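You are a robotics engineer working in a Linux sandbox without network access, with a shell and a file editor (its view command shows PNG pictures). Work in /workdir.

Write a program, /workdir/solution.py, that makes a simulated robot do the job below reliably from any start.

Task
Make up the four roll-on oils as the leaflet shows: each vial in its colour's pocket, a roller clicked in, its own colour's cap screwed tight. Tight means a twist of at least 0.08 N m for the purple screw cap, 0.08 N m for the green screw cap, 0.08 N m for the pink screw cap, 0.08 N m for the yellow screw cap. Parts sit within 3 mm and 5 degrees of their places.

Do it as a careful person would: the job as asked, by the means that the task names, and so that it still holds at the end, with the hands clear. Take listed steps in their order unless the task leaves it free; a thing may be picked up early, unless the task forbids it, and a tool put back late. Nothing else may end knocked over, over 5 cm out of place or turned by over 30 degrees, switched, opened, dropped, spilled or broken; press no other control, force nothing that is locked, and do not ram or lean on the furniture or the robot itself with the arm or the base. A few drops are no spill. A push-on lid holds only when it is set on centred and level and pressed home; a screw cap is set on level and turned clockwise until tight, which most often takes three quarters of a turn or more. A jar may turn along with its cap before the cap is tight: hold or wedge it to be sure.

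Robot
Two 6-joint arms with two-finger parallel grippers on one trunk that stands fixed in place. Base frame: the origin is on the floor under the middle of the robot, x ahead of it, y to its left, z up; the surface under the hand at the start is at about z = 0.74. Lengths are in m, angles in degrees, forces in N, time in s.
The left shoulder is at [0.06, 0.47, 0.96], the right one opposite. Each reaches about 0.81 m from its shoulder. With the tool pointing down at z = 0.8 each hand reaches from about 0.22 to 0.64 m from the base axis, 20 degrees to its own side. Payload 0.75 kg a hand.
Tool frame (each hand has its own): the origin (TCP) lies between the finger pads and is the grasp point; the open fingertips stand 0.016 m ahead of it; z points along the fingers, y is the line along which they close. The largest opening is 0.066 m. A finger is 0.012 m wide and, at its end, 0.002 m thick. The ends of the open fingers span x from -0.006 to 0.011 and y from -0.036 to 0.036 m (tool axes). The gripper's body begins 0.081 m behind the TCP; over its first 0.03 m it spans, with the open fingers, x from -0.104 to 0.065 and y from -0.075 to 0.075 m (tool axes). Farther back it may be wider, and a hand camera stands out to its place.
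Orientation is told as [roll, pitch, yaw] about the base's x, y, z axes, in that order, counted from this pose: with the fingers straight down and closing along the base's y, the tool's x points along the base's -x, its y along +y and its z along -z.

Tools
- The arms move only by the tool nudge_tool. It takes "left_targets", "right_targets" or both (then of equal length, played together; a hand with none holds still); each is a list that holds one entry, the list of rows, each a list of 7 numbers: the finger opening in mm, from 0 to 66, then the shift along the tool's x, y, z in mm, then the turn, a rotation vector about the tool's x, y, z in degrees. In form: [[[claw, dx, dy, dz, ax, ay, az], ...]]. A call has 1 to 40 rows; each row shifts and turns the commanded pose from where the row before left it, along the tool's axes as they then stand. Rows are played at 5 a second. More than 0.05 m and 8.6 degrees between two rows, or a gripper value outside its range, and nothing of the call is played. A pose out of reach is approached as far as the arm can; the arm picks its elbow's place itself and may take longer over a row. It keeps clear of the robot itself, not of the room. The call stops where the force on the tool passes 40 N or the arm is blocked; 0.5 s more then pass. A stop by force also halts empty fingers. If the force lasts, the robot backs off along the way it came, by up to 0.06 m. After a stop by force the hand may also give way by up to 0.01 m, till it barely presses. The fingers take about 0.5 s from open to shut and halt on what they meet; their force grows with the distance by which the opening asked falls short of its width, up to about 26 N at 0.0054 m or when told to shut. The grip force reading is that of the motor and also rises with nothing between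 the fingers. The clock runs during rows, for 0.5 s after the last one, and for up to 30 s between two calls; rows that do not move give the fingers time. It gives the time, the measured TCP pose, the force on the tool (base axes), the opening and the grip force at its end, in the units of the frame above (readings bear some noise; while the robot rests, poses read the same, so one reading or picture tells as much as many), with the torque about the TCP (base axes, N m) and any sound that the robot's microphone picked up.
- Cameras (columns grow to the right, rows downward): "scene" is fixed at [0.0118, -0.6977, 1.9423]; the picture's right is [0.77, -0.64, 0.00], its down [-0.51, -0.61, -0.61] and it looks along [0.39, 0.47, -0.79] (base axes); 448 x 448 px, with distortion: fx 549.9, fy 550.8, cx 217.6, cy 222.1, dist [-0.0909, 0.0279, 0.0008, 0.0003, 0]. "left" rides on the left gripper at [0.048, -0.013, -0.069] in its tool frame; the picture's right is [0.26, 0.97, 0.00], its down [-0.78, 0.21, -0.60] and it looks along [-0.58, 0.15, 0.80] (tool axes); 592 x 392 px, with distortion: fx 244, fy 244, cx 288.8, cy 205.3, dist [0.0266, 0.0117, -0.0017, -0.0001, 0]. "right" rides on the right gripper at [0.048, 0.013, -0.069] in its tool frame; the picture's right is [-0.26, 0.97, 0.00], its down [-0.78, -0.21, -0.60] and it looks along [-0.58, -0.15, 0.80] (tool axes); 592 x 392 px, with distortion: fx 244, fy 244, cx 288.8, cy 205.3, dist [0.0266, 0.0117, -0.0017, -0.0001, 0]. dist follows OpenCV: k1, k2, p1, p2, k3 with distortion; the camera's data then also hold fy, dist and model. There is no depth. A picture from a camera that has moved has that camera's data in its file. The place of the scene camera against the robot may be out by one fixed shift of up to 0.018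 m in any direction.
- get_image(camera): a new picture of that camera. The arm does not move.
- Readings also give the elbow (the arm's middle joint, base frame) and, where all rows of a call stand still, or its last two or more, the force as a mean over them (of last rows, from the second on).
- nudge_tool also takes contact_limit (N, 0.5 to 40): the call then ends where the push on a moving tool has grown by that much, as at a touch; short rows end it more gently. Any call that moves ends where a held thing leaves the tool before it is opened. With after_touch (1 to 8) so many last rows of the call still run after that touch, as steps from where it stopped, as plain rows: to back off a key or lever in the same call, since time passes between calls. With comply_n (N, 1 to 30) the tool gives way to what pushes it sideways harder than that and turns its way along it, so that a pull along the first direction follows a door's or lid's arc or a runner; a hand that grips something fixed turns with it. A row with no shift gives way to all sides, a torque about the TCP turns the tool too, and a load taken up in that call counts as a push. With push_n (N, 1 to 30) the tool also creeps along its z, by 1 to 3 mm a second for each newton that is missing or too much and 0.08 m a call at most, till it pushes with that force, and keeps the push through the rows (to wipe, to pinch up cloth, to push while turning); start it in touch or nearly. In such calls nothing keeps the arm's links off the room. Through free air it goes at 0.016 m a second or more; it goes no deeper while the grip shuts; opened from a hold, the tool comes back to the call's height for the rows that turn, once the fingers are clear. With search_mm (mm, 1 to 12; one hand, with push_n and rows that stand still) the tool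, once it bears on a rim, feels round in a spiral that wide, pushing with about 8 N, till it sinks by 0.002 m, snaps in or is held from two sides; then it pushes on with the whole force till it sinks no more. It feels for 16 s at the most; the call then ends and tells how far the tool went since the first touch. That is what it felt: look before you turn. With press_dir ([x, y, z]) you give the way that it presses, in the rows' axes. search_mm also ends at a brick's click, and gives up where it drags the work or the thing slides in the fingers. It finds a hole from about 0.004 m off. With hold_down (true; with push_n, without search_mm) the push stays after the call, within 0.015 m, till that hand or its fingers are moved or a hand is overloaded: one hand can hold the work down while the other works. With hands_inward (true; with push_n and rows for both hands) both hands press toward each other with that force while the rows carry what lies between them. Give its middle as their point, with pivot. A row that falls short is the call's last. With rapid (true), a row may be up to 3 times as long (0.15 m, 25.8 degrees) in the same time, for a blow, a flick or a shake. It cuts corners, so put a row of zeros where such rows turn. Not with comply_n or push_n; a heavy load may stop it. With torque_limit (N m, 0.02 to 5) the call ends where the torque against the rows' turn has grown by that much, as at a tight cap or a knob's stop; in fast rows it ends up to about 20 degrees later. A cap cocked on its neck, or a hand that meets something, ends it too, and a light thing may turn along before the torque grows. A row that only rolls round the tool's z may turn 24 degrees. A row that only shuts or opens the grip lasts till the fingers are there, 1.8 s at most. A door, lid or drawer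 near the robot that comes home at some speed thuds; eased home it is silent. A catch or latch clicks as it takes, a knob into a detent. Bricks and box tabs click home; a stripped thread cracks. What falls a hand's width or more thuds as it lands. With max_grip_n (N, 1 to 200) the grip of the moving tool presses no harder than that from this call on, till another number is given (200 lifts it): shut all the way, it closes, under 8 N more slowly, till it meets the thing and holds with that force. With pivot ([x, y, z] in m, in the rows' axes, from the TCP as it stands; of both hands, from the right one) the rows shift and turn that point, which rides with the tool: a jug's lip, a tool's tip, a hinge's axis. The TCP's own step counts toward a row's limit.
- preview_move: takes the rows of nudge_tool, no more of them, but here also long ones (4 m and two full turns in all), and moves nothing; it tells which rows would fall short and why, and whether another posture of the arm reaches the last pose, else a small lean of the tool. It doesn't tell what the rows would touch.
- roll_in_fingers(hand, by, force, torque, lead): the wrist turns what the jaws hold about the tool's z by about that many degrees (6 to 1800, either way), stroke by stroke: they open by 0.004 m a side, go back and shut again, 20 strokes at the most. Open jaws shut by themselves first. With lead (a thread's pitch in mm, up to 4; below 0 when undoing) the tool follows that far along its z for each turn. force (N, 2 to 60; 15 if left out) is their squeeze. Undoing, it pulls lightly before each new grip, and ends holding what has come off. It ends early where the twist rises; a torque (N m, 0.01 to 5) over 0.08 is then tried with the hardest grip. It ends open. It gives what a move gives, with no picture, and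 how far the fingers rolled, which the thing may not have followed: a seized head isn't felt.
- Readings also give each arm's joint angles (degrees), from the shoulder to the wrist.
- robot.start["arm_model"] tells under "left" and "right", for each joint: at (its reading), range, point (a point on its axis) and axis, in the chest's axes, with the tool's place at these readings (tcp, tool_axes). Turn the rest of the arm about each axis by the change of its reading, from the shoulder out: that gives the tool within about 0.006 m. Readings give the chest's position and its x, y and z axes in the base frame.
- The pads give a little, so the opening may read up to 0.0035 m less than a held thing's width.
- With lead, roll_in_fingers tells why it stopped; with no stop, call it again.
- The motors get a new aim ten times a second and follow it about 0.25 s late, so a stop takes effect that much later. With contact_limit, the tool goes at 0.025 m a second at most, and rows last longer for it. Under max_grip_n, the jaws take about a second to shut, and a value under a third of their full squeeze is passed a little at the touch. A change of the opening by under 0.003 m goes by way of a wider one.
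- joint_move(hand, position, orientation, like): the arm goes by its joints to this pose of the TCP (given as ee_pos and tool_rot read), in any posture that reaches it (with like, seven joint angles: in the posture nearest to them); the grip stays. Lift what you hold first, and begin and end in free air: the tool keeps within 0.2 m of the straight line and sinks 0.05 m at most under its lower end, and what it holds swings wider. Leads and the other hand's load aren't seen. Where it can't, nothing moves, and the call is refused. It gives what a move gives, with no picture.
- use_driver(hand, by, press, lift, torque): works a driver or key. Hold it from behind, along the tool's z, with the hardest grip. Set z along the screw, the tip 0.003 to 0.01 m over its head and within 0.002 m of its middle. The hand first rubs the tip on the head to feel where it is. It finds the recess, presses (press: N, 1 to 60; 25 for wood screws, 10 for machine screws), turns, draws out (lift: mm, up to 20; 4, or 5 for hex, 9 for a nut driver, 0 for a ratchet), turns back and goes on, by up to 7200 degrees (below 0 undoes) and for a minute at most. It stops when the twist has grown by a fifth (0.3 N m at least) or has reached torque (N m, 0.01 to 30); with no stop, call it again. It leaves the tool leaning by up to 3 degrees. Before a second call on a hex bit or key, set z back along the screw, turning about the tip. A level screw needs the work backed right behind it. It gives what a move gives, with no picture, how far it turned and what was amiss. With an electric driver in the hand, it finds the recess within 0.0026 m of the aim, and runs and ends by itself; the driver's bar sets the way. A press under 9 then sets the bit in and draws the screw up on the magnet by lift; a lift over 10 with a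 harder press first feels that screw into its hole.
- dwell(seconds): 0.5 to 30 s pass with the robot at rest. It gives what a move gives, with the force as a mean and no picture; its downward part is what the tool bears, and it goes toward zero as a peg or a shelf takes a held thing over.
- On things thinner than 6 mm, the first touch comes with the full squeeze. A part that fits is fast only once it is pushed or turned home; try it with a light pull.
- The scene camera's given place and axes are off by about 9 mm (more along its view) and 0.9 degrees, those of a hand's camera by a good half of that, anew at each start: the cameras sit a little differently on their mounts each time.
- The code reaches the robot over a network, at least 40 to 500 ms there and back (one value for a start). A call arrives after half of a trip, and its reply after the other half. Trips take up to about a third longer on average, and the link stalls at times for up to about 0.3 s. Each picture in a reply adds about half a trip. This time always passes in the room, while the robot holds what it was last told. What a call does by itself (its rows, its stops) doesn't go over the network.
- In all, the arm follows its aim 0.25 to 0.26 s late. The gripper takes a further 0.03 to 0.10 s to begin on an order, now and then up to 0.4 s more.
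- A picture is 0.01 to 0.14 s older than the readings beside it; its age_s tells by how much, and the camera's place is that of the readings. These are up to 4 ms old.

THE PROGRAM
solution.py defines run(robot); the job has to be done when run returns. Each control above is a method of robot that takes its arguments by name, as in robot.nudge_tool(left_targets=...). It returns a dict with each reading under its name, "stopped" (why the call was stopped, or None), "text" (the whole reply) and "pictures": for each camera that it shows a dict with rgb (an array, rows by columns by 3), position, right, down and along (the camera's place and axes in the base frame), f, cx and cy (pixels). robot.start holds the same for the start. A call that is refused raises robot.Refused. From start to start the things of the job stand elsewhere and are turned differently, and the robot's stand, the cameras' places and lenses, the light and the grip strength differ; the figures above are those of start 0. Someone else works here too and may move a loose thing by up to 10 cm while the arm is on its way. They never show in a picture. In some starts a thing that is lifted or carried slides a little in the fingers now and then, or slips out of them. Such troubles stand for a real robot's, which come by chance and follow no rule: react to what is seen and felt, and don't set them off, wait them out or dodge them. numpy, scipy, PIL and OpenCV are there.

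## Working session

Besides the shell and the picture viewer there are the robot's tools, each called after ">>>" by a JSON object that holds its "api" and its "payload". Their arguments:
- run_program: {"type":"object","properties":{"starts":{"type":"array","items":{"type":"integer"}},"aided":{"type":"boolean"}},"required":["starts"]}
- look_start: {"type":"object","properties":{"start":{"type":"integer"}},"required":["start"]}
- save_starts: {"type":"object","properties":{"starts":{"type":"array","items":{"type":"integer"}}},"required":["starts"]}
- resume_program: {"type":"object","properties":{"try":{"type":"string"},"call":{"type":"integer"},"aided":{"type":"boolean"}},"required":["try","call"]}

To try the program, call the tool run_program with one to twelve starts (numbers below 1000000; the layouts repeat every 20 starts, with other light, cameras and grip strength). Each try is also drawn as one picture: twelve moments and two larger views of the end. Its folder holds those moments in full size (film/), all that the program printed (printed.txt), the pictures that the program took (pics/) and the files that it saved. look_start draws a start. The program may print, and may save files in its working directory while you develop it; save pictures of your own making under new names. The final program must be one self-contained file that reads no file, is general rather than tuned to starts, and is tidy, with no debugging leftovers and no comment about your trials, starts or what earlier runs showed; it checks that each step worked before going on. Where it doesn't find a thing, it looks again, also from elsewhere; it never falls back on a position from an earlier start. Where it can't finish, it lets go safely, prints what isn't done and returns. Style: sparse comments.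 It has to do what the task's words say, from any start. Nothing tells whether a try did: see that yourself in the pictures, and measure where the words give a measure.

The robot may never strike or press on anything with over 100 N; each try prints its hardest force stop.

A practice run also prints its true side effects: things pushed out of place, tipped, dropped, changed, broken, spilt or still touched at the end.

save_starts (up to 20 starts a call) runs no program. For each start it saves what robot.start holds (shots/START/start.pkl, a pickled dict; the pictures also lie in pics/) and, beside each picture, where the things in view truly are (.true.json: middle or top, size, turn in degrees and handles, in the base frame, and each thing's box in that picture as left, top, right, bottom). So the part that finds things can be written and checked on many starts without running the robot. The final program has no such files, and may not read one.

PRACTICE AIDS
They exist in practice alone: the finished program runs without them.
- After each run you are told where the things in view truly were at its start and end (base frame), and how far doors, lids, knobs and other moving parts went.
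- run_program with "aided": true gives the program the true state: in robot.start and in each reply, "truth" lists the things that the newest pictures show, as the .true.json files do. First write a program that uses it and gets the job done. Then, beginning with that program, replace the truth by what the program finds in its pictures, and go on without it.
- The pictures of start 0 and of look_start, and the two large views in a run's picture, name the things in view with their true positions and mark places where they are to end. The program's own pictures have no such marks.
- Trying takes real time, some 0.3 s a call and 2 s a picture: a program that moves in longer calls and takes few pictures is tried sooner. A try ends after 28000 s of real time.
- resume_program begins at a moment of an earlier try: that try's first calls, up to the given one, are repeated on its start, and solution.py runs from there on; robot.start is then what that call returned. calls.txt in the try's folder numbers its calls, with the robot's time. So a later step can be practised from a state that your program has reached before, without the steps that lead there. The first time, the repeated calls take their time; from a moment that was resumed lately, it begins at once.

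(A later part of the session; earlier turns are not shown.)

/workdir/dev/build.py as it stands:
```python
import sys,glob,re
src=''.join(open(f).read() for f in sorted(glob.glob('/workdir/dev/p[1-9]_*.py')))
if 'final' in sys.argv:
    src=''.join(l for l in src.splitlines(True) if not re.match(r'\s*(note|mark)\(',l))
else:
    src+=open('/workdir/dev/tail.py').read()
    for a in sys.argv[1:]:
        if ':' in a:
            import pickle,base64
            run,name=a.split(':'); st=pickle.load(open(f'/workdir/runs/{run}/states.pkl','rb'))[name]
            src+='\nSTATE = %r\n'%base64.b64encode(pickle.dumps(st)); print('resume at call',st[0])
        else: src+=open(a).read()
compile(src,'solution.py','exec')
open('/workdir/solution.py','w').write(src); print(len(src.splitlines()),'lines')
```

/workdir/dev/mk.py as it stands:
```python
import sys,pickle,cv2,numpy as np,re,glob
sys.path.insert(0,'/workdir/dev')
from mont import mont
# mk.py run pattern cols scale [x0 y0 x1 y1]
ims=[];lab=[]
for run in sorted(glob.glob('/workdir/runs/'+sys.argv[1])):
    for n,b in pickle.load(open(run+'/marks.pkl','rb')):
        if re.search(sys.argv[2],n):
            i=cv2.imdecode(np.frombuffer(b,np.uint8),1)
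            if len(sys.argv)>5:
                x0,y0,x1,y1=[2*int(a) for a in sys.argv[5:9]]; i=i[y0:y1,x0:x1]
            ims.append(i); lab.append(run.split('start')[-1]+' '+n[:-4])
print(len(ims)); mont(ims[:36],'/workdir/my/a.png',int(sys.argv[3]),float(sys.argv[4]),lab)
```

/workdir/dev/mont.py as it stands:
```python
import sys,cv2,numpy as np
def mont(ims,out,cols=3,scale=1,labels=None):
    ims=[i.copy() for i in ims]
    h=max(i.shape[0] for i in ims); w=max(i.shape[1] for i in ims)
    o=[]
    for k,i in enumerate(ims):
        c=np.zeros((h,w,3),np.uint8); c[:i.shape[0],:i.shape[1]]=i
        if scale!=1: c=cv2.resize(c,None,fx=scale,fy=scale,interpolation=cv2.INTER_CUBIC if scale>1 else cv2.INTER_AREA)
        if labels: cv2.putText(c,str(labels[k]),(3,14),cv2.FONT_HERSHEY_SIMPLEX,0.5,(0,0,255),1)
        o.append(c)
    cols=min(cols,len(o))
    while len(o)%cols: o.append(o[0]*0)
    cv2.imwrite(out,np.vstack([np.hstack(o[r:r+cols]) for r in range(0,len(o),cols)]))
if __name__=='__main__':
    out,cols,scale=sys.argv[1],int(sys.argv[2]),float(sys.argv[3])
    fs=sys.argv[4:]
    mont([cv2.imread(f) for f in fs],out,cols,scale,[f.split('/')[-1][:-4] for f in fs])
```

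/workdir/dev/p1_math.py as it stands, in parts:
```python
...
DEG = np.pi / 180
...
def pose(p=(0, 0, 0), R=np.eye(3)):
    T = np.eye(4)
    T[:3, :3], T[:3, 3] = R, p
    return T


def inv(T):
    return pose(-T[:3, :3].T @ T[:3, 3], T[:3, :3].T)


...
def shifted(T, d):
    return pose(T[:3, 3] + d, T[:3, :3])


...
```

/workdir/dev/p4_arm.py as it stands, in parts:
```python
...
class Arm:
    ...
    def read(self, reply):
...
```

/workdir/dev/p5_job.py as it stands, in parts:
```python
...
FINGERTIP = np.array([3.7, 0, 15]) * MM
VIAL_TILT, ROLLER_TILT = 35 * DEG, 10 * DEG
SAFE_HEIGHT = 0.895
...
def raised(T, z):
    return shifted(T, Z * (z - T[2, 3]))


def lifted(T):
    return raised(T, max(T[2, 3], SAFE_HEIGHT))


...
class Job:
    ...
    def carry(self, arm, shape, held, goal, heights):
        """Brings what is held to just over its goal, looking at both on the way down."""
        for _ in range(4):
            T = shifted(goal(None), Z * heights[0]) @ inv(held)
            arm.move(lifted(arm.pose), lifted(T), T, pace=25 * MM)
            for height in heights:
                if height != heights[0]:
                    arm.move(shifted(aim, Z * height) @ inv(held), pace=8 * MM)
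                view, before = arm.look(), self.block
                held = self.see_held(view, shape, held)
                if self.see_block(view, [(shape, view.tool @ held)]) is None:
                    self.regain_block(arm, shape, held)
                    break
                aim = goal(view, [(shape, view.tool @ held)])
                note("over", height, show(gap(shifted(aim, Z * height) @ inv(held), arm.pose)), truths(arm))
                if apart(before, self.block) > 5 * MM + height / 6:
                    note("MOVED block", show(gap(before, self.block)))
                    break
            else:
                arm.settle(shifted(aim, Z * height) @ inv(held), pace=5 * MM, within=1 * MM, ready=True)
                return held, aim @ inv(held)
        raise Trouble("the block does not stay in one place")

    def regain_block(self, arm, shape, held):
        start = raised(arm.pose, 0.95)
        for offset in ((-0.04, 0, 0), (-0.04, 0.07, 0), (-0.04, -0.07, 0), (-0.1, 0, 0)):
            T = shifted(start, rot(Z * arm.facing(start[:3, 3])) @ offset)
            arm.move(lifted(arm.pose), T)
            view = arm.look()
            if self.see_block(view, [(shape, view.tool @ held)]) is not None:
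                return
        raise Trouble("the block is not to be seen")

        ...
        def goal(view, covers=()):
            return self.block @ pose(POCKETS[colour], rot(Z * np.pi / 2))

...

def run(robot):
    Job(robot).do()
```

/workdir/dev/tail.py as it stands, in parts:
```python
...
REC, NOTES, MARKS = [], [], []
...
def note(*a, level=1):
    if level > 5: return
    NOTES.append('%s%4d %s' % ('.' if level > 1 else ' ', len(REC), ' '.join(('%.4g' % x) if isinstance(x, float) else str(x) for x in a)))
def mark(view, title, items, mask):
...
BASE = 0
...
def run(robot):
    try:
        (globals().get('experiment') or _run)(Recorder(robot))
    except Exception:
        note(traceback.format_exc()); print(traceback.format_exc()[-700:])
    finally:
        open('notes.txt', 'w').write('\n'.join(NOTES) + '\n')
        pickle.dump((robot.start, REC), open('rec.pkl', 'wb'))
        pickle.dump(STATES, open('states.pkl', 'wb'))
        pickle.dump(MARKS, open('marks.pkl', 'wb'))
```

```bash
cd /workdir && grep -v 'calibrate' runs/027_start13/notes.txt | cut -c1-170 | head -150
```

```text
.   2 move left miss [ 1.8  -1.4   1.5  -0.07 -0.19  0.2 ] [-0.1  -0.17  0.51  0.01 -0.15 -0.3 ] [-1. -1.  1.  1. -1. -1.] [0. 0. 0. 0. 0. 0.]
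.   3 move left miss [ 0.8   0.4  -0.2  -0.09  0.03  0.1 ] [ 0.17 -0.11  0.1  -0.11  0.02  0.11] [-1. -1.  1.  1. -1. -1.] [-0.03 -0.05  0.15  0.   -0.04 -0.09]
    7 mount left 0.995 [ 2.9  -5.94  5.98  0.38 -0.42  0.06]
.   9 move right miss [-0.2  -0.4  -1.1   0.07  0.12 -0.  ] [ 0.12 -0.08 -0.13 -0.11  0.12  0.16] [-1.  1.  1.  1. -1. -1.] [0. 0. 0. 0. 0. 0.]
.  10 move right miss [ 0.5   0.1   1.4  -0.12  0.07  0.  ] [-0.04 -0.06  0.36  0.1  -0.41 -0.08] [ 1. -1. -1. -1.  1.  1.] [ 0.03 -0.02 -0.04 -0.03  0.03  0.05]
   14 mount right 1 [ 0.98 -4.14  5.81 -0.05 -0.15  0.07]
.  16 move right miss [-0.66  0.5   1.67 -0.06  0.08  0.01] [-0.09  0.05  0.25  0.03 -0.41 -0.09] [ 1.  1. -1.  1.  1. -1.] [0. 0. 0. 0. 0. 0.]
   17   block True 287 305 [ 0.02 12.83  0.84  2.25  1.69  2.45]
   17 block at [ 0.57 -0.09] -86.27 spare -0.1671
   17 drag 0.05354 yellow [ 0.26 -0.12  0.77]
.  18 move right miss [ 0.15  0.97  2.36  0.08  0.05 -0.26] [-0.06 -0.05  0.57 -0.05 -0.52 -0.31] [-1.  1. -1.  1.  1.  1.] [-0.03  0.02  0.08  0.01 -0.12 -0.03]
   19   block False 202 210 [ 1.02  1.46 -0.   -0.43 -0.1  -0.12]
.  21 move right miss [ 1.08 -0.72  4.54  0.13 -0.17  0.21] [ 0.13  0.42  0.04 -0.08 -0.24  0.36] [ 1.  1. -1. -1. -1.  1.] [-0.04  0.    0.23 -0.01 -0.26 -0.11]
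.  22 move right miss [ 0.88 -0.5   1.45  0.05 -0.23 -0.09] [ 0.06  0.2  -0.13  0.08  0.16 -0.05] [ 1.  1.  1. -1. -1.  1.] [-0.    0.13  0.24 -0.03 -0.33 -0.  ]
.  23 move right miss [ 0.21  1.   -1.64  0.21 -0.26  0.  ] [-0.06 -0.02 -0.31 -0.04  0.67 -0.05] [ 1.  1. -1.  1. -1. -1.] [ 0.02  0.19  0.2  -0.   -0.28 -0.02]
   24 haul [-0.22 -1.22  0.8   0.09  0.14 -0.19] [-7.3   1.73  0.  ] [11.   2.3  1.3]
   25 haul [ 0.39  1.49  2.29  0.4  -0.36  0.04] [-8.08  0.81  0.  ] [11.3  1.   1.5]
   26 haul [ 1.01  4.29  4.8   0.68 -0.9   0.05] [-10.07  -1.93   0.  ] [12.1  3.5  3. ]
   27 haul [ 3.03  3.59  7.06  0.78 -0.81  0.03] [-13.02  -4.89   0.  ] [13.1  3.5  4.3]
   28 haul [ 2.16  1.85  7.95  0.66 -0.91  0.07] [-14.81  -6.56   0.  ] [13.8  4.5  6.9]
   29 haul [ 2.09  1.93  7.98  0.9  -0.54 -0.21] [-16.09  -8.06   0.  ] [15.1  3.8  7.8]
   30 haul [ 6.35 -0.75  7.98  0.72 -0.87 -0.82] [-16.52  -7.15   0.  ] [16.2  3.3 10.7]
   31 haul [-0.83  2.47  7.7   0.68 -0.29 -0.05] [-15.84  -8.56   0.  ] [12.3  3.4 11.2]
   32 haul [ 2.18  0.43  8.04  0.49 -0.17 -0.29] [-15.92  -8.39   0.  ] [13.3  3.8 11.7]
   33 haul [ 2.28  0.53  7.94  0.49 -0.17 -0.19] [-15.98  -8.28   0.  ] [ 9.8 -8.2 23.6]
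.  35 move right miss [ 0.57  0.42 -1.62 -0.03 -0.07 -0.08] [-0.   -0.29  0.08  0.12  0.21 -0.16] [ 0. -1. -1.  0.  1.  0.] [ 0.02  0.19  0.2  -0.   -0.28 -0.02]
.  37 move right miss [ 0.46  1.3   0.09  0.03 -0.01 -0.  ] [-0.05 -0.2   0.3   0.   -0.06 -0.06] [-1. -1. -1.  1. -1. -1.] [ 0.02  0.19  0.2  -0.   -0.28 -0.02]
   38   block False 259 270 [ 5.18  3.43  0.6  -0.16 -0.18  5.5 ]
   38 block at [ 0.33 -0.08] -157.9 spare 0.04639
.  39 move right miss [-1.43  0.23 -1.42 -0.12  0.26  0.04] [-0.13 -0.05 -0.23  0.03  0.   -0.1 ] [-1.  1. -1. -1.  1.  1.] [ 0.    0.13  0.29 -0.   -0.3  -0.03]
   39 checkpoint ('block', 39)
.  41 move left miss [0.13 1.44 1.42 0.09 0.04 0.08] [ 0.08  0.27 -0.2   0.   -0.18 -0.  ] [ 1.  1. -1. -1.  1. -1.] [0. 0. 0. 0. 0. 0.]
   42   block False 296 312 [-1.6   8.72 -1.    0.85 -1.46 -2.09]
.  44 move left miss [ 0.22 -0.79  1.26 -0.1  -0.06 -0.11] [-0.04  0.03  0.19 -0.1  -0.12  0.1 ] [-1.  1. -1. -1.  1. -1.] [0. 0. 0. 0. 0. 0.]
   45   vial yellow 159 164 [522.95 201.12 748.19] -11.58
.  46 move left miss [-0.42 -1.44  1.3  -0.   -0.12 -0.06] [-0.22  0.1   0.1   0.07 -0.19 -0.13] [ 1.  1.  1. -1. -1.  1.] [-0.01  0.01  0.06 -0.03 -0.04  0.03]
   47   vial yellow 129 145 [528.44 203.83 747.96] -10.18
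.  48 move left miss [-0.12 -0.35  0.43 -0.3   0.06  0.15] [ 0.02  0.07 -0.02 -0.34  0.12  0.06] [-1.  1. -1. -1. -1.  1.] [-0.08  0.04  0.08 -0.01 -0.09 -0.01]
   49   vial yellow 125 147 [529.11 203.36 748.5 ] -10.83
.  50 move left miss [ 0.19  0.04  0.54 -0.06  0.27 -0.27] [ 0.16  0.08  0.12 -1.65  0.07  1.9 ] [-1.  1. -1. -1. -1.  1.] [-0.07  0.06  0.08 -0.11 -0.06  0.01]
   51 grip 0.0232 25.0 lemon oi[529, 207, 785]/-99/0
.  52 move left miss [ 0.13 -0.13  0.29 -0.19  0.02 -0.05] [ 0.07  0.05 -0.02 -0.32  0.18  0.3 ] [ 0. -1. -1.  1.  1. -1.] [-0.06  0.07  0.09 -0.24 -0.05  0.16]
   53   held 98 112 [-0.19  0.27 -1.39  0.03  0.2  -0.15] 0.0232 lemon oi[529, 207, 805]/-99/0
.  54 move left miss [ 0.36  1.84 -0.72  0.25  0.    0.17] [ 0.04  0.15 -0.33  0.26 -0.07 -0.28] [ 1.  1.  1. -1. -1.  1.] [-0.04  0.08  0.08 -0.34  0.    0.25]
   55   held 77 115 [-0.04  0.74  0.06 -1.66 -0.01 -1.36] 0.0232 lemon oi[251, -112, 863]/-158/0
   55   block False 127 129 [ 4.91  0.03  0.12  0.02 -0.52  2.53]
   55 over 0.06 [-5.18  5.15 -0.39  0.48 -0.02 -0.32] lemon oi[251, -112, 863]/-158/0
.  56 move left miss [-1.02 -0.83  1.01  0.09  0.07  0.04] [-0.14 -0.02  0.3   0.11 -0.4  -0.26] [-1.  1. -1. -1. -1.  1.] [-0.02  0.13 -0.02 -0.26 -0.02  0.16]
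   57   held 75 114 [-0.21 -0.15  0.15  0.52 -0.21  0.55] 0.0232 lemon oi[255, -118, 824]/-158/0
   57   block False 126 126 [ 0.46  0.48  0.4   0.03 -0.07  0.1 ]
   57 over 0.02 [-1.35 -1.    0.8  -0.19  0.14 -0.79] lemon oi[255, -118, 824]/-158/0
.  58 move left miss [-1.22  0.58  0.48 -0.03  0.1  -0.21] [-0.03  0.22 -0.32 -0.43  0.11  0.48] [ 1.  1.  1. -1. -1.  1.] [-0.06  0.12  0.07 -0.23 -0.14  0.09]
   59   held 75 114 [-0.13  0.09  0.1   0.14 -0.12  0.33] 0.0232 lemon oi[255, -116, 809]/-157/0
   59   block False 138 142 [ 0.13  0.28 -0.14 -0.17  0.02 -0.03]
   59 over 0.005 [-1.35  0.43  0.15  0.02 -0.08 -0.52] lemon oi[255, -116, 809]/-157/0
.  60 move left miss [-1.11  0.93 -0.47  0.29  0.06 -0.24] [-0.04  0.08 -0.13 -0.25 -0.23  0.41] [-1.  1. -1. -1.  1.  1.] [-0.07  0.19 -0.02 -0.35 -0.1   0.23]
.  61 move left miss [ 0.12 -0.26  0.24 -0.14  0.1   0.06] [ 0.04  0.01  0.   -0.22  0.1   0.1 ] [-1.  1. -1. -1. -1.  1.] [-0.09  0.21 -0.06 -0.43 -0.17  0.35]
.  62 move left miss [ 0.85 -0.81  1.6  -0.33 -0.26  0.19] [-0.03  0.1  -0.02  0.73  0.28 -0.79] [ 1.  1.  1. -1. -1.  1.] [-0.08  0.21 -0.06 -0.49 -0.14  0.38]
   62 in [ 0.85 -0.81  1.6  -0.33 -0.26  0.19] [-0.3 -0.6 -1.4] lemon oi[257, -118, 789]/-157/0
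   63   held 60 80 [-0.28  0.95  0.25 -1.76 -0.21 -1.12] 0.0232 lemon oi[257, -118, 789]/-157/0
.  66 move left miss [ 1.36 -0.27  2.04 -0.25 -0.15  0.34] [ 0.04  0.16  0.03  0.59  0.06 -0.76] [ 1. -1.  1.  1.  1.  1.] [-0.08  0.21 -0.06 -0.49 -0.14  0.38]
   67   block False 219 229 [ 0.18  0.6  -0.26  0.09  0.02 -0.09]
   67 seated yellow 92 97 [ 2.55 -3.44 -1.04 -0.6  -1.07 -0.04]
.  69 move left miss [ 0.62  0.37  2.39 -0.02  0.02 -0.03] [ 0.08  0.05  0.39 -0.05 -0.45  0.13] [-1.  1. -1. -1.  1.  1.] [0. 0. 0. 0. 0. 0.]
   70   vial green 119 125 [543.4  291.48 747.66] -9.488
.  71 move left miss [-1.41  1.07  0.82 -0.08 -0.14  0.21] [ 0.    0.36 -0.47  0.92  0.13 -1.11] [ 1.  1.  1. -1. -1.  1.] [ 0.03  0.02  0.12 -0.02 -0.14  0.04]
   72   vial green 140 142 [544.24 293.36 748.54] -8.847
.  73 move left miss [ 0.85 -0.42  0.56 -0.04 -0.    0.03] [ 0.   -0.04  0.23 -0.6  -0.12  0.56] [-1.  1. -1. -1. -1.  1.] [ 0.03  0.06  0.05  0.11 -0.12 -0.11]
   74   vial green 126 148 [544.24 292.93 748.57] -9.912
.  75 move left miss [-0.01 -0.26  0.    0.04  0.21 -0.14] [ 0.02 -0.02  0.16 -1.88 -0.14  2.01] [-1.  1. -1. -1. -1.  1.] [ 0.03  0.05  0.11 -0.04 -0.15  0.03]
   76 grip 0.0231 25.0 mint oil[542, 295, 784]/-99/0
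.  77 move left miss [ 1.13 -0.15  1.65 -0.03 -0.3   0.02] [ 0.    0.1   0.09  0.58  0.03 -0.55] [ 0. -1. -1.  1.  1. -1.] [ 0.03  0.05  0.13 -0.18 -0.16  0.18]
   78   held 99 115 [ 1.3  -0.12 -1.74  0.17  0.86 -0.25] 0.0231 mint oil[543, 295, 806]/-99/0
.  79 move left miss [-0.48  1.63 -1.12  0.33  0.14  0.13] [-0.    0.09 -0.25  0.26 -0.18 -0.32] [ 1.  1.  1.  1. -1. -1.] [ 0.03  0.08  0.15 -0.03 -0.15  0.04]
   80   held 73 116 [-0.1   0.64  0.03 -1.59 -0.26 -1.34] 0.0231 mint oil[355, -71, 863]/-156/0
   80   block False 79 79 [ 0.33 -1.52 -0.39 -0.15  0.04 -0.14]
   80 over 0.06 [-1.01  3.09 -0.69  0.42 -0.56  2.2 ] mint oil[355, -71, 863]/-156/0
.  81 move left miss [-0.21  0.    1.17 -0.2  -0.04 -0.13] [ 0.03  0.18 -0.19 -0.41  0.15  0.48] [-1.  1. -1.  1. -1. -1.] [ 0.03  0.11  0.07  0.04 -0.2  -0.06]
   82   held 73 117 [-0.23  0.09  0.19 -0.12 -0.26  0.01] 0.0231 mint oil[355, -74, 824]/-158/1
   82   block False 121 121 [ 0.39  0.55  0.03 -0.   -0.05  0.14]
   82 over 0.02 [-0.41 -0.28  0.75 -0.4  -0.23 -0.2 ] mint oil[355, -74, 824]/-158/1
.  83 move left miss [ 0.08 -0.79  0.37 -0.16  0.05 -0.11] [ 0.03 -0.07  0.16 -0.43 -0.02  0.43] [-1.  1. -1.  1. -1. -1.] [ 0.04  0.16  0.02 -0.08 -0.16  0.09]
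   84   held 78 117 [-0.13  0.09  0.1   0.07 -0.12  0.19] 0.0231 mint oil[356, -74, 809]/-158/1
   84   block False 142 143 [ 0.01 -0.21  0.3  -0.01 -0.01  0.01]
   84 over 0.005 [ 0.09 -0.36  0.31 -0.3  -0.04 -0.41] mint oil[356, -74, 809]/-158/1
.  85 move left miss [ 0.99 -0.5   3.07 -0.6  -0.15  0.31] [ 0.05  0.35 -0.29 -0.3   0.54  0.02] [ 1.  1.  1.  1. -1.  0.] [ 0.05  0.14  0.06 -0.21 -0.17  0.22]
   85 in [ 0.99 -0.5   3.07 -0.6  -0.15  0.31] [ 1.4 -3.7 -1.6] mint oil[357, -74, 791]/-157/1
   86   held 67 81 [-0.55  0.8   0.47 -0.82 -0.48  0.03] 0.0231 mint oil[357, -74, 791]/-157/1
.  89 move left miss [ 0.22  0.53  0.22 -0.01  0.    0.09] [ 0.04  0.08 -0.11  0.04  0.05 -0.07] [-1. -1.  1. -1.  1. -1.] [ 0.05  0.14  0.06 -0.21 -0.17  0.22]
   90   block False 171 173 [ 0.19  0.11  0.12 -0.02 -0.03  0.04]
   90 seated green 92 97 [ 2.03 -2.92 -0.89 -0.4  -0.88 -1.01]
.  92 move left miss [ 1.29  0.27  1.18  0.05 -0.08 -0.07] [ 0.07 -0.11  0.4   0.05 -0.25  0.13] [-1.  1. -1. -1.  1.  1.] [0. 0. 0. 0. 0. 0.]
   93   vial purple 99 104 [606.84 188.87 748.41] -8.925
.  94 move left miss [-1.25  0.6  -0.62  0.02  0.06  0.18] [-0.06  0.12 -0.33  0.3   0.04 -0.5 ] [ 1.  1.  1. -1. -1.  1.] [ 0.02 -0.03  0.12  0.01 -0.07  0.04]
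   95   vial purple 126 143 [608.92 191.07 748.03] -8.126
.  96 move left miss [-0.13 -0.05  1.45 -0.19  0.18 -0.25] [ 0.12  0.21 -0.01 -0.99  0.    1.11] [-1.  1. -1. -1. -1. -1.] [ 0.    0.    0.02  0.1  -0.06 -0.11]
   97   vial purple 119 146 [609.24 190.53 748.25] -8.515
.  98 move left miss [ 0.92  0.15  2.   -0.07 -0.48  0.24] [-0.04  0.18 -0.13  0.97  0.18 -1.09] [-1.  1. -1.  1. -1. -1.] [ 0.02  0.03  0.02 -0.03 -0.06  0.04]
.  99 move left miss [ 0.94 -0.87  0.83 -0.11  0.04 -0.08] [ 0.03 -0.09  0.38 -0.56 -0.15  0.58] [-1.  1. -1.  1.  1. -1.] [ 0.01  0.06  0.    0.1  -0.04 -0.11]
. 100 move left miss [-0.65 -0.97 -0.36 -0.23  0.27 -0.19] [ 0.02 -0.01  0.04 -0.91  0.05  0.84] [ 1. -1.  1. -1. -1.  1.] [ 0.02  0.03  0.1  -0.04 -0.08  0.04]
. 101 move left miss [ 0.13  0.54  0.1   0.1  -0.11  0.09] [-0.01  0.03 -0.08  0.44  0.   -0.42] [ 1. -1.  1. -1.  1.  1.] [ 0.02  0.03  0.11 -0.19 -0.07  0.18]
  102 grip 0.023 25.2 lavender[607, 194, 784]/-99/0
. 103 move left miss [-0.21 -0.58 -0.46 -0.27 -0.04  0.1 ] [-0.02 -0.01 -0.11 -0.01  0.27 -0.27] [ 0. -1. -1.  1.  1. -1.] [ 0.02  0.04  0.09 -0.06 -0.07  0.05]
  104   held 90 115 [ 0.71  0.57 -1.63  1.12  0.35  0.45] 0.023 lavender[607, 193, 804]/-99/0
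. 105 move left miss [-0.81  2.59 -1.71  0.35  0.07 -0.13] [ 0.08  0.23 -0.63 -0.01  0.04  0.27] [ 1.  1.  1.  1. -1. -1.] [ 0.02  0.04  0.05 -0.06  0.01 -0.03]
  106   held 72 114 [ 0.32  1.17  2.04 -2.16 -1.33 -1.  ] 0.023 lavender[404, -48, 860]/-156/1
  106   block False 34 34 [ 0.62 -3.16 -0.06 -0.01  0.14  0.3 ]
. 107 move left miss [ 0.95  1.17 -2.81  0.26  0.25 -0.05] [ 0.21 -0.25 -0.02 -0.29 -0.13  0.39] [-1. -1.  1. -1.  1.  1.] [ 0.03  0.09 -0.1  -0.06  0.02  0.03]
  108   block False 32 32 [ 1.27 -3.89  0.11 -0.03  0.11  0.35]
  108   block True 34 67 [ 3.48 14.85 -6.08  0.59  0.16  5.84]
. 109 move left miss [-0.59 -1.54  0.49  0.2   0.13 -0.24] [-0.14 -0.24  0.59  0.16 -0.58 -0.12] [-1.  1. -1.  1.  1. -1.] [ 0.1   0.02 -0.1  -0.15 -0.02  0.15]
  110   block False 20 20 [ 1.65 -4.52  0.49 -0.1  -0.03  0.34]
. 111 move left miss [-0.26  0.56  1.04 -0.18  0.04  0.13] [ 0.01  0.24 -0.24 -0.06  0.15 -0.12] [ 1.  1. -1. -1.  1.  1.] [ 0.06 -0.05  0.05 -0.11 -0.17  0.12]
  112   block False 37 37 [ 0.52 -2.74 -0.61  0.07  0.2   0.19]
. 113 move left miss [-1.49  0.8   0.52  0.11 -0.05 -0.11] [-0.09  0.32 -0.45  0.1   0.07  0.  ] [-1.  1.  1.  1. -1. -1.] [ 0.06  0.03 -0.03 -0.12 -0.12  0.09]
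  114   held 79 116 [ 0.31  0.05  1.96 -0.1  -1.2  -0.09] 0.023 lavender[404, -52, 862]/-157/1
  114   block False 31 31 [ 0.22 -0.15  0.04 -0.05 -0.07  0.12]
. 115 move left miss [ 0.03 -0.97 -0.41 -0.11 -0.05 -0.08] [-0.04 -0.13  0.09 -0.1   0.15  0.11] [-1. -1.  1. -1.  1.  1.] [ 0.04  0.12 -0.16 -0.09 -0.1   0.09]
  116   block False 28 28 [ 0.84 -0.9   0.33 -0.06  0.05  0.11]
. 117 move left miss [-1.15  0.87  0.54 -0.03  0.11 -0.22] [ 0.06  0.25 -0.31 -0.31 -0.09  0.4 ] [-1.  1. -1.  1.  1. -1.] [ 0.03  0.08 -0.13 -0.12 -0.06  0.12]
  118   block False 25 25 [ 1.23 -1.34  0.84 -0.1   0.09 -0.01]
. 119 move left miss [ 1.59 -0.07  0.48  0.22 -0.16  0.09] [ 0.06 -0.18  0.46  0.37 -0.39 -0.19] [ 1.  1. -1. -1.  1.  1.] [ 0.04  0.16 -0.23 -0.22 -0.08  0.24]
  120   block False 37 37 [-0.16  0.06  0.06 -0.1   0.03  0.01]
. 121 move left miss [-1.19  0.55 -0.92  0.03  0.18 -0.2 ] [ 0.01  0.08 -0.3  -0.36  0.03  0.4 ] [-1.  1.  1.  1. -1. -1.] [ 0.06  0.1  -0.09 -0.11 -0.2   0.18]
  122   held 75 116 [ 0.02 -0.01 -0.01 -0.   -0.04  0.03] 0.023 lavender[404, -52, 862]/-158/1
  122   block False 33 33 [ 0.15 -0.05 -0.2   0.04 -0.13  0.08]
. 123 move left miss [ 1.31 -0.49  0.16 -0.14 -0.04  0.11] [ 0.08 -0.15  0.22 -0.06  0.06  0.  ] [-1. -1.  1. -1.  1.  1.] [ 0.06  0.13 -0.18 -0.21 -0.19  0.3 ]
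  124   block False 34 34 [ 0.48 -0.83  0.13 -0.   -0.06  0.04]
. 125 move left miss [ 1.88  1.21  0.79 -0.08 -0.14 -0.08] [ 0.26  0.01  0.09 -0.18 -0.05  0.44] [-1.  1. -1.  1.  1. -1.] [ 0.09  0.08 -0.11 -0.23 -0.17  0.31]
  126   block False 24 26 [ 0.95 -0.88  1.45 -0.16 -0.01 -0.  ]
. 127 move left miss [-1.66 -0.12 -0.02 -0.06  0.01  0.23] [-0.22  0.16 -0.3   0.29  0.22 -0.6 ] [ 1.  1. -1. -1.  1.  1.] [ 0.17  0.09 -0.09 -0.28 -0.18  0.44]
  128   block False 46 47 [ 0.25  0.09  0.28 -0.13 -0.   -0.07]
. 129 move left miss [-0.26  0.69 -1.6   0.23  0.08 -0.18] [ 0.04 -0.1  -0.05 -0.06 -0.12  0.24] [-1.  1.  1.  1. -1. -1.] [ 0.11  0.13 -0.16 -0.21 -0.13  0.29]
  130   held 75 116 [ 0.04  0.01 -0.03 -0.07  0.01 -0.06] 0.023 lavender[406, -51, 862]/-158/1
  130   block False 32 32 [-0.3  -0.72 -0.63  0.22 -0.03  0.12]
. 131 move left miss [-1.97  1.54 -1.24  0.18  0.05  0.15] [-0.14  0.34 -0.74  0.25  0.29 -0.37] [-1. -1.  1. -1.  1.  1.] [ 0.12  0.1  -0.18 -0.23 -0.17  0.36]
  132   block False 39 39 [ 0.06 -0.75 -0.27  0.08 -0.    0.04]
  132 TROUBLE put_vial ('purple',) the block does not stay in one place lavender[382, -16, 933]/-157/1
. 134 move left miss [-0.52  0.37 -0.64  0.15  0.3   0.2 ] [-0.03 -0.08  0.16 -0.2  -0.45  0.07] [-1.  1.  1. -1. -1.  1.] [0. 0. 0. 0. 0. 0.]
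. 135 move left miss [-0.2  -0.59  0.56  0.01  0.02 -0.15] [-0.04  0.05  0.03 -0.2  -0.05  0.28] [-1.  1.  1. -1. -1.  1.] [-0.01 -0.03  0.05 -0.06 -0.14  0.02]
. 136 move left miss [ 0.73 -0.35  4.66 -0.32 -0.31 -0.01] [ 0.05  0.52 -0.14 -0.18  0.1   0.13] [-1.  1.  1. -1. -1.  1.] [-0.02 -0.01  0.06 -0.12 -0.15  0.11]
. 139 move left miss [-1.11 -0.65  0.48 -0.14 -0.05  0.16] [-0.14  0.17 -0.23  0.2   0.06 -0.49] [ 1. -1. -1.  1.  1. -1.] [-0.02 -0.01  0.06 -0.12 -0.15  0.11]
. 141 move left miss [ 1.07  0.24  1.78 -0.11 -0.02  0.02] [ 0.11 -0.03  0.39 -0.12 -0.3   0.13] [-1. -1. -1.  1.  1. -1.] [0. 0. 0. 0. 0. 0.]
  142   vial purple 100 113 [609.45 189.08 748.44] -7.781
. 143 move left miss [-0.34  0.03  0.45  0.03 -0.03  0.22] [-0.08  0.06 -0.02  0.28 -0.17 -0.46] [ 1.  1.  1. -1. -1.  1.] [ 0.03 -0.01  0.12 -0.04 -0.09  0.04]
  144   vial purple 127 144 [611.37 190.27 747.9 ] -7.353
. 145 move left miss [-0.72 -0.3   1.04 -0.09  0.08 -0.16] [-0.    0.21 -0.14 -0.41  0.02  0.45] [-1.  1. -1.  1. -1. -1.] [ 0.01  0.01  0.11  0.05 -0.14 -0.1 ]
  146   vial purple 117 147 [611.38 189.95 748.12] -7.866
. 147 move left miss [-0.15 -0.83  1.26 -0.23  0.21 -0.02] [ 0.02  0.1   0.16 -0.87 -0.18  0.71] [-1.  1. -1.  1. -1. -1.] [ 0.01  0.07  0.07 -0.08 -0.13  0.04]
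. 148 move left miss [-0.25 -0.22 -0.75  0.01  0.15 -0.15] [ 0.02 -0.08  0.06 -0.38 -0.01  0.46] [ 1.  1.  1. -1. -1.  1.] [ 0.01  0.09  0.09 -0.23 -0.16  0.16]
```

```bash
cd /workdir && python3 dev/mk.py 027_start13 'm00(55|59|67|80|84|90)_.*block|m0106|m0108' 3 0.42
```

```text
9
```

View /workdir/my/a.png

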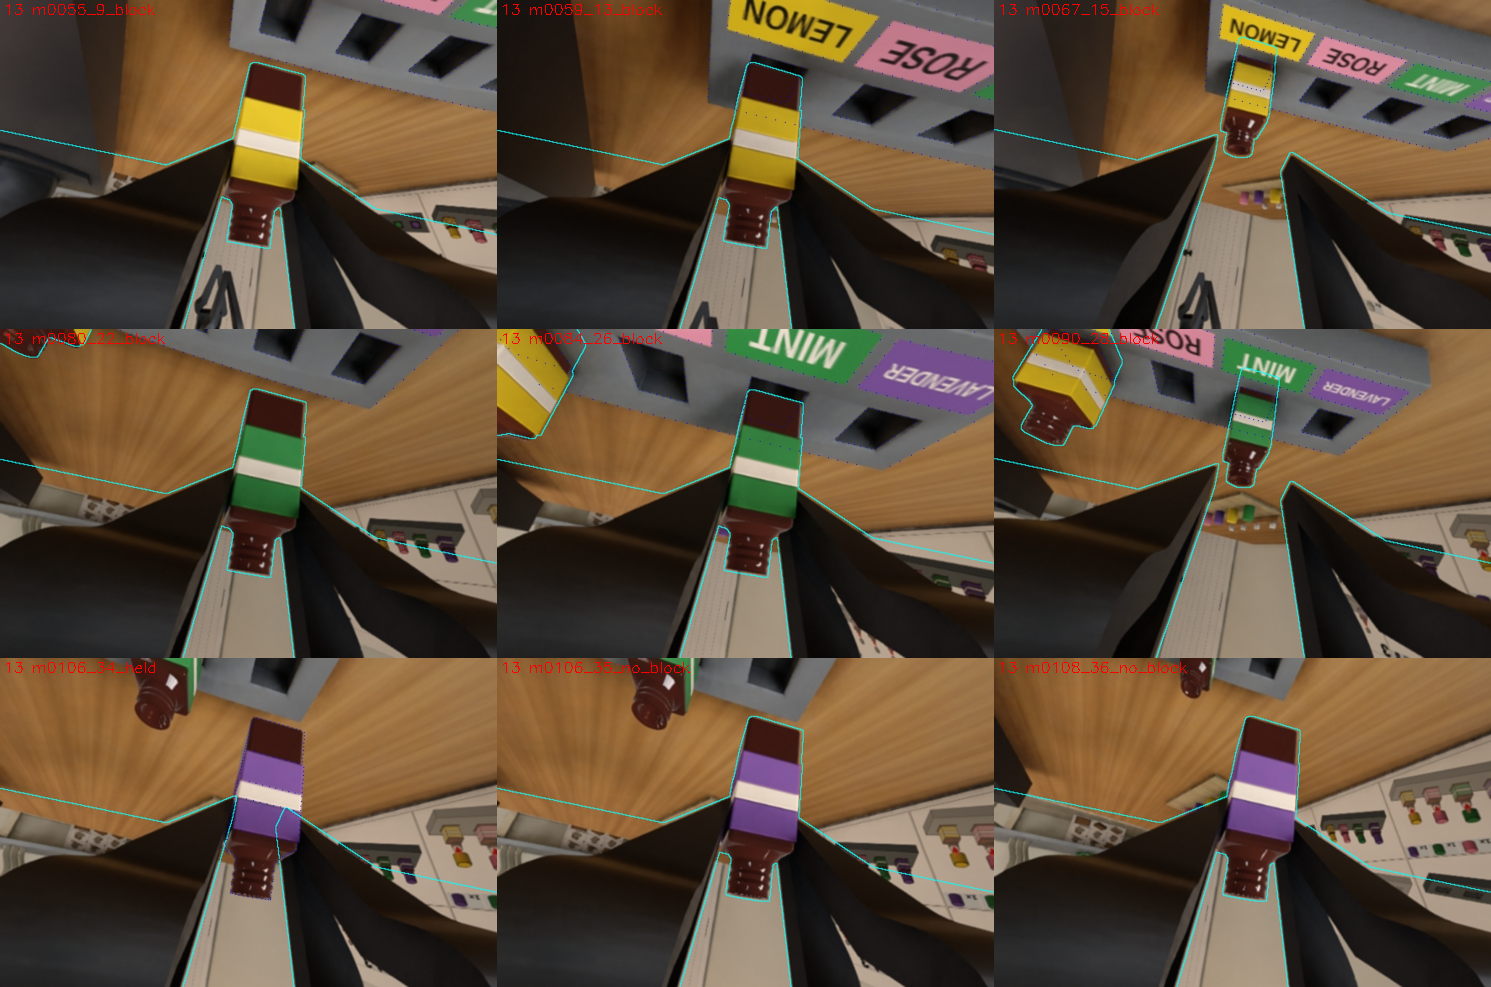

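```bash
cd /workdir && python3 - <<'EOF'
p='dev/p5_job.py'; s=open(p).read()
s=s.replace('VIAL_TILT, ROLLER_TILT = 35 * DEG','VIAL_TILT, ROLLER_TILT = 25 * DEG')
s=s.replace('''            T = shifted(goal(None), Z * heights[0]) @ inv(held)
''','''            T = goal(None) @ pose([-0.035, 0, heights[0]]) @ inv(held)
''')
s=s.replace('''for offset in ((-0.04, 0, 0), (-0.04, 0.07, 0), (-0.04, -0.07, 0), (-0.1, 0, 0)):''','''for offset in ((-0.08, 0, 0), (-0.08, 0.08, 0), (-0.08, -0.08, 0), (-0.16, 0, 0)):''')
s=s.replace('''        start = raised(arm.pose, 0.95)''','''        start = lifted(arm.pose)''')
open(p,'w').write(s)
p='dev/tail.py'; s=open(p).read()
s=s.replace('''    NOTES.append('%s%4d %s' % ('.' if level > 1 else ' ', len(REC),''','''    NOTES.append('%s%4d %s' % ('.' if level > 1 else ' ', BASE + len(REC),''')
s=s.replace('''print(traceback.format_exc()[-700:])''','''print(traceback.format_exc()[-200:])''')
s=s.replace('''        open('notes.txt', 'w')''','''        note('cpu', _time.process_time(), 'wall', _time.time() - t0, 'pictures', sum(r[0] == 'get_image' for r in REC))
        open('notes.txt', 'w')''')
s=s.replace('''def run(robot):
    try:''','''def run(robot):
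    t0 = _time.time()
    try:''')
open(p,'w').write(s)
EOF
python3 dev/build.py
```

```text
1317 lines
```

>>> {"api": "run_program", "payload": {"starts": [13,4], "aided": true}}

```text
start 13: the program ran to its end; ended at 1151 s after 672 calls; force stops 0; side effects: none; picture: runs/028_start13/film.png
truly, at the start (base frame, m): slate filling block middle [0.562, -0.074, 0.754], turned -84.0 degrees; lavender oil vial middle [0.607, 0.193, 0.784], turned -99.0 degrees; mint oil vial middle [0.542, 0.294, 0.784], turned -99.0 degrees; rose oil vial middle [0.621, 0.282, 0.784], turned -99.0 degrees; lemon oil vial middle [0.528, 0.205, 0.784], turned -99.0 degrees; roller ball middle [0.606, -0.323, 0.764], turned -97.0 degrees; purple screw cap middle [0.514, -0.413, 0.763], turned -97.0 degrees; roller ball middle [0.599, -0.372, 0.764], turned -97.0 degrees; green screw cap middle [0.527, -0.31, 0.763], turned -97.0 degrees; roller ball middle [0.593, -0.422, 0.764], turned -97.0 degrees; pink screw cap middle [0.507, -0.464, 0.763], turned -97.0 degrees; roller ball middle [0.587, -0.471, 0.764], turned -97.0 degrees; yellow screw cap middle [0.52, -0.361, 0.763], turned -97.0 degrees; roller board middle [0.547, -0.391, 0.751], turned -97.0 degrees
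truly, at the end (base frame, m): slate filling block middle [0.326, -0.079, 0.754], turned -149.0 degrees; lavender oil vial middle [0.399, -0.044, 0.788], turned -150.0 degrees; mint oil vial middle [0.353, -0.072, 0.788], turned -151.0 degrees; rose oil vial middle [0.306, -0.099, 0.788], turned -151.0 degrees; lemon oil vial middle [0.26, -0.127, 0.788], turned -151.0 degrees; roller ball middle [0.399, -0.044, 0.827], turned -62.0 degrees; purple screw cap middle [0.399, -0.044, 0.828], turned -49.0 degrees; roller ball middle [0.353, -0.072, 0.827], turned -55.0 degrees; green screw cap middle [0.353, -0.072, 0.828], turned -58.0 degrees; roller ball middle [0.306, -0.099, 0.827], turned -46.0 degrees; pink screw cap middle [0.306, -0.099, 0.828], turned -44.0 degrees; roller ball middle [0.26, -0.127, 0.827], turned -39.0 degrees; yellow screw cap middle [0.26, -0.127, 0.828], turned -48.0 degrees; roller board middle [0.547, -0.391, 0.751], turned -97.0 degrees; oil bottle board middle [0.564, 0.245, 0.744], turned -99.0 degrees

start 4: the program ran to its end; ended at 1847 s after 848 calls; force stops 0; side effects: none; picture: runs/028_start4/film.png
truly, at the start (base frame, m): slate filling block middle [0.615, -0.093, 0.754], turned -89.0 degrees; lavender oil vial middle [0.614, 0.215, 0.784], turned -82.0 degrees; mint oil vial middle [0.522, 0.293, 0.784], turned -82.0 degrees; rose oil vial middle [0.602, 0.305, 0.784], turned -82.0 degrees; lemon oil vial middle [0.535, 0.204, 0.784], turned -82.0 degrees; roller ball middle [0.586, -0.312, 0.764], turned -76.0 degrees; purple screw cap middle [0.532, -0.429, 0.763], turned -76.0 degrees; roller ball middle [0.598, -0.361, 0.764], turned -76.0 degrees; green screw cap middle [0.508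, -0.328, 0.763], turned -76.0 degrees; roller ball middle [0.61, -0.409, 0.764], turned -76.0 degrees; pink screw cap middle [0.544, -0.479, 0.763], turned -76.0 degrees; roller ball middle [0.621, -0.458, 0.764], turned -76.0 degrees; yellow screw cap middle [0.52, -0.378, 0.763], turned -76.0 degrees; roller board middle [0.555, -0.397, 0.751], turned -76.0 degrees
truly, at the end (base frame, m): slate filling block middle [0.31, -0.069, 0.754], turned -148.0 degrees; lavender oil vial middle [0.383, -0.033, 0.788], turned -148.0 degrees; mint oil vial middle [0.337, -0.062, 0.788], turned -148.0 degrees; rose oil vial middle [0.291, -0.09, 0.788], turned -148.0 degrees; lemon oil vial middle [0.245, -0.119, 0.788], turned -148.0 degrees; roller ball middle [0.383, -0.033, 0.827], turned -40.0 degrees; purple screw cap middle [0.383, -0.033, 0.828], turned -22.0 degrees; roller ball middle [0.337, -0.062, 0.827], turned -32.0 degrees; green screw cap middle [0.337, -0.062, 0.828], turned -38.0 degrees; roller ball middle [0.291, -0.09, 0.827], turned -26.0 degrees; pink screw cap middle [0.291, -0.09, 0.828], turned -18.0 degrees; roller ball middle [0.245, -0.119, 0.827], turned -15.0 degrees; yellow screw cap middle [0.245, -0.119, 0.828], turned -22.0 degrees; oil bottle board middle [0.558, 0.253, 0.744], turned -82.0 degrees; roller board middle [0.556, -0.396, 0.751], turned -76.0 degrees
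the green vial has not gone into its pocket
the pink vial has not gone into its pocket
the pink vial has not gone into its pocket
the pink vial has not gone into its pocket
the pink vial has not gone into its pocket
```

```bash
cd /workdir; tail -n1 runs/028*/notes.txt
```

```text
==> runs/028_start13/notes.txt <==
  672 cpu 59.22 wall 1109 pictures 127

==> runs/028_start4/notes.txt <==
  848 cpu 76.96 wall 1743 pictures 169
```

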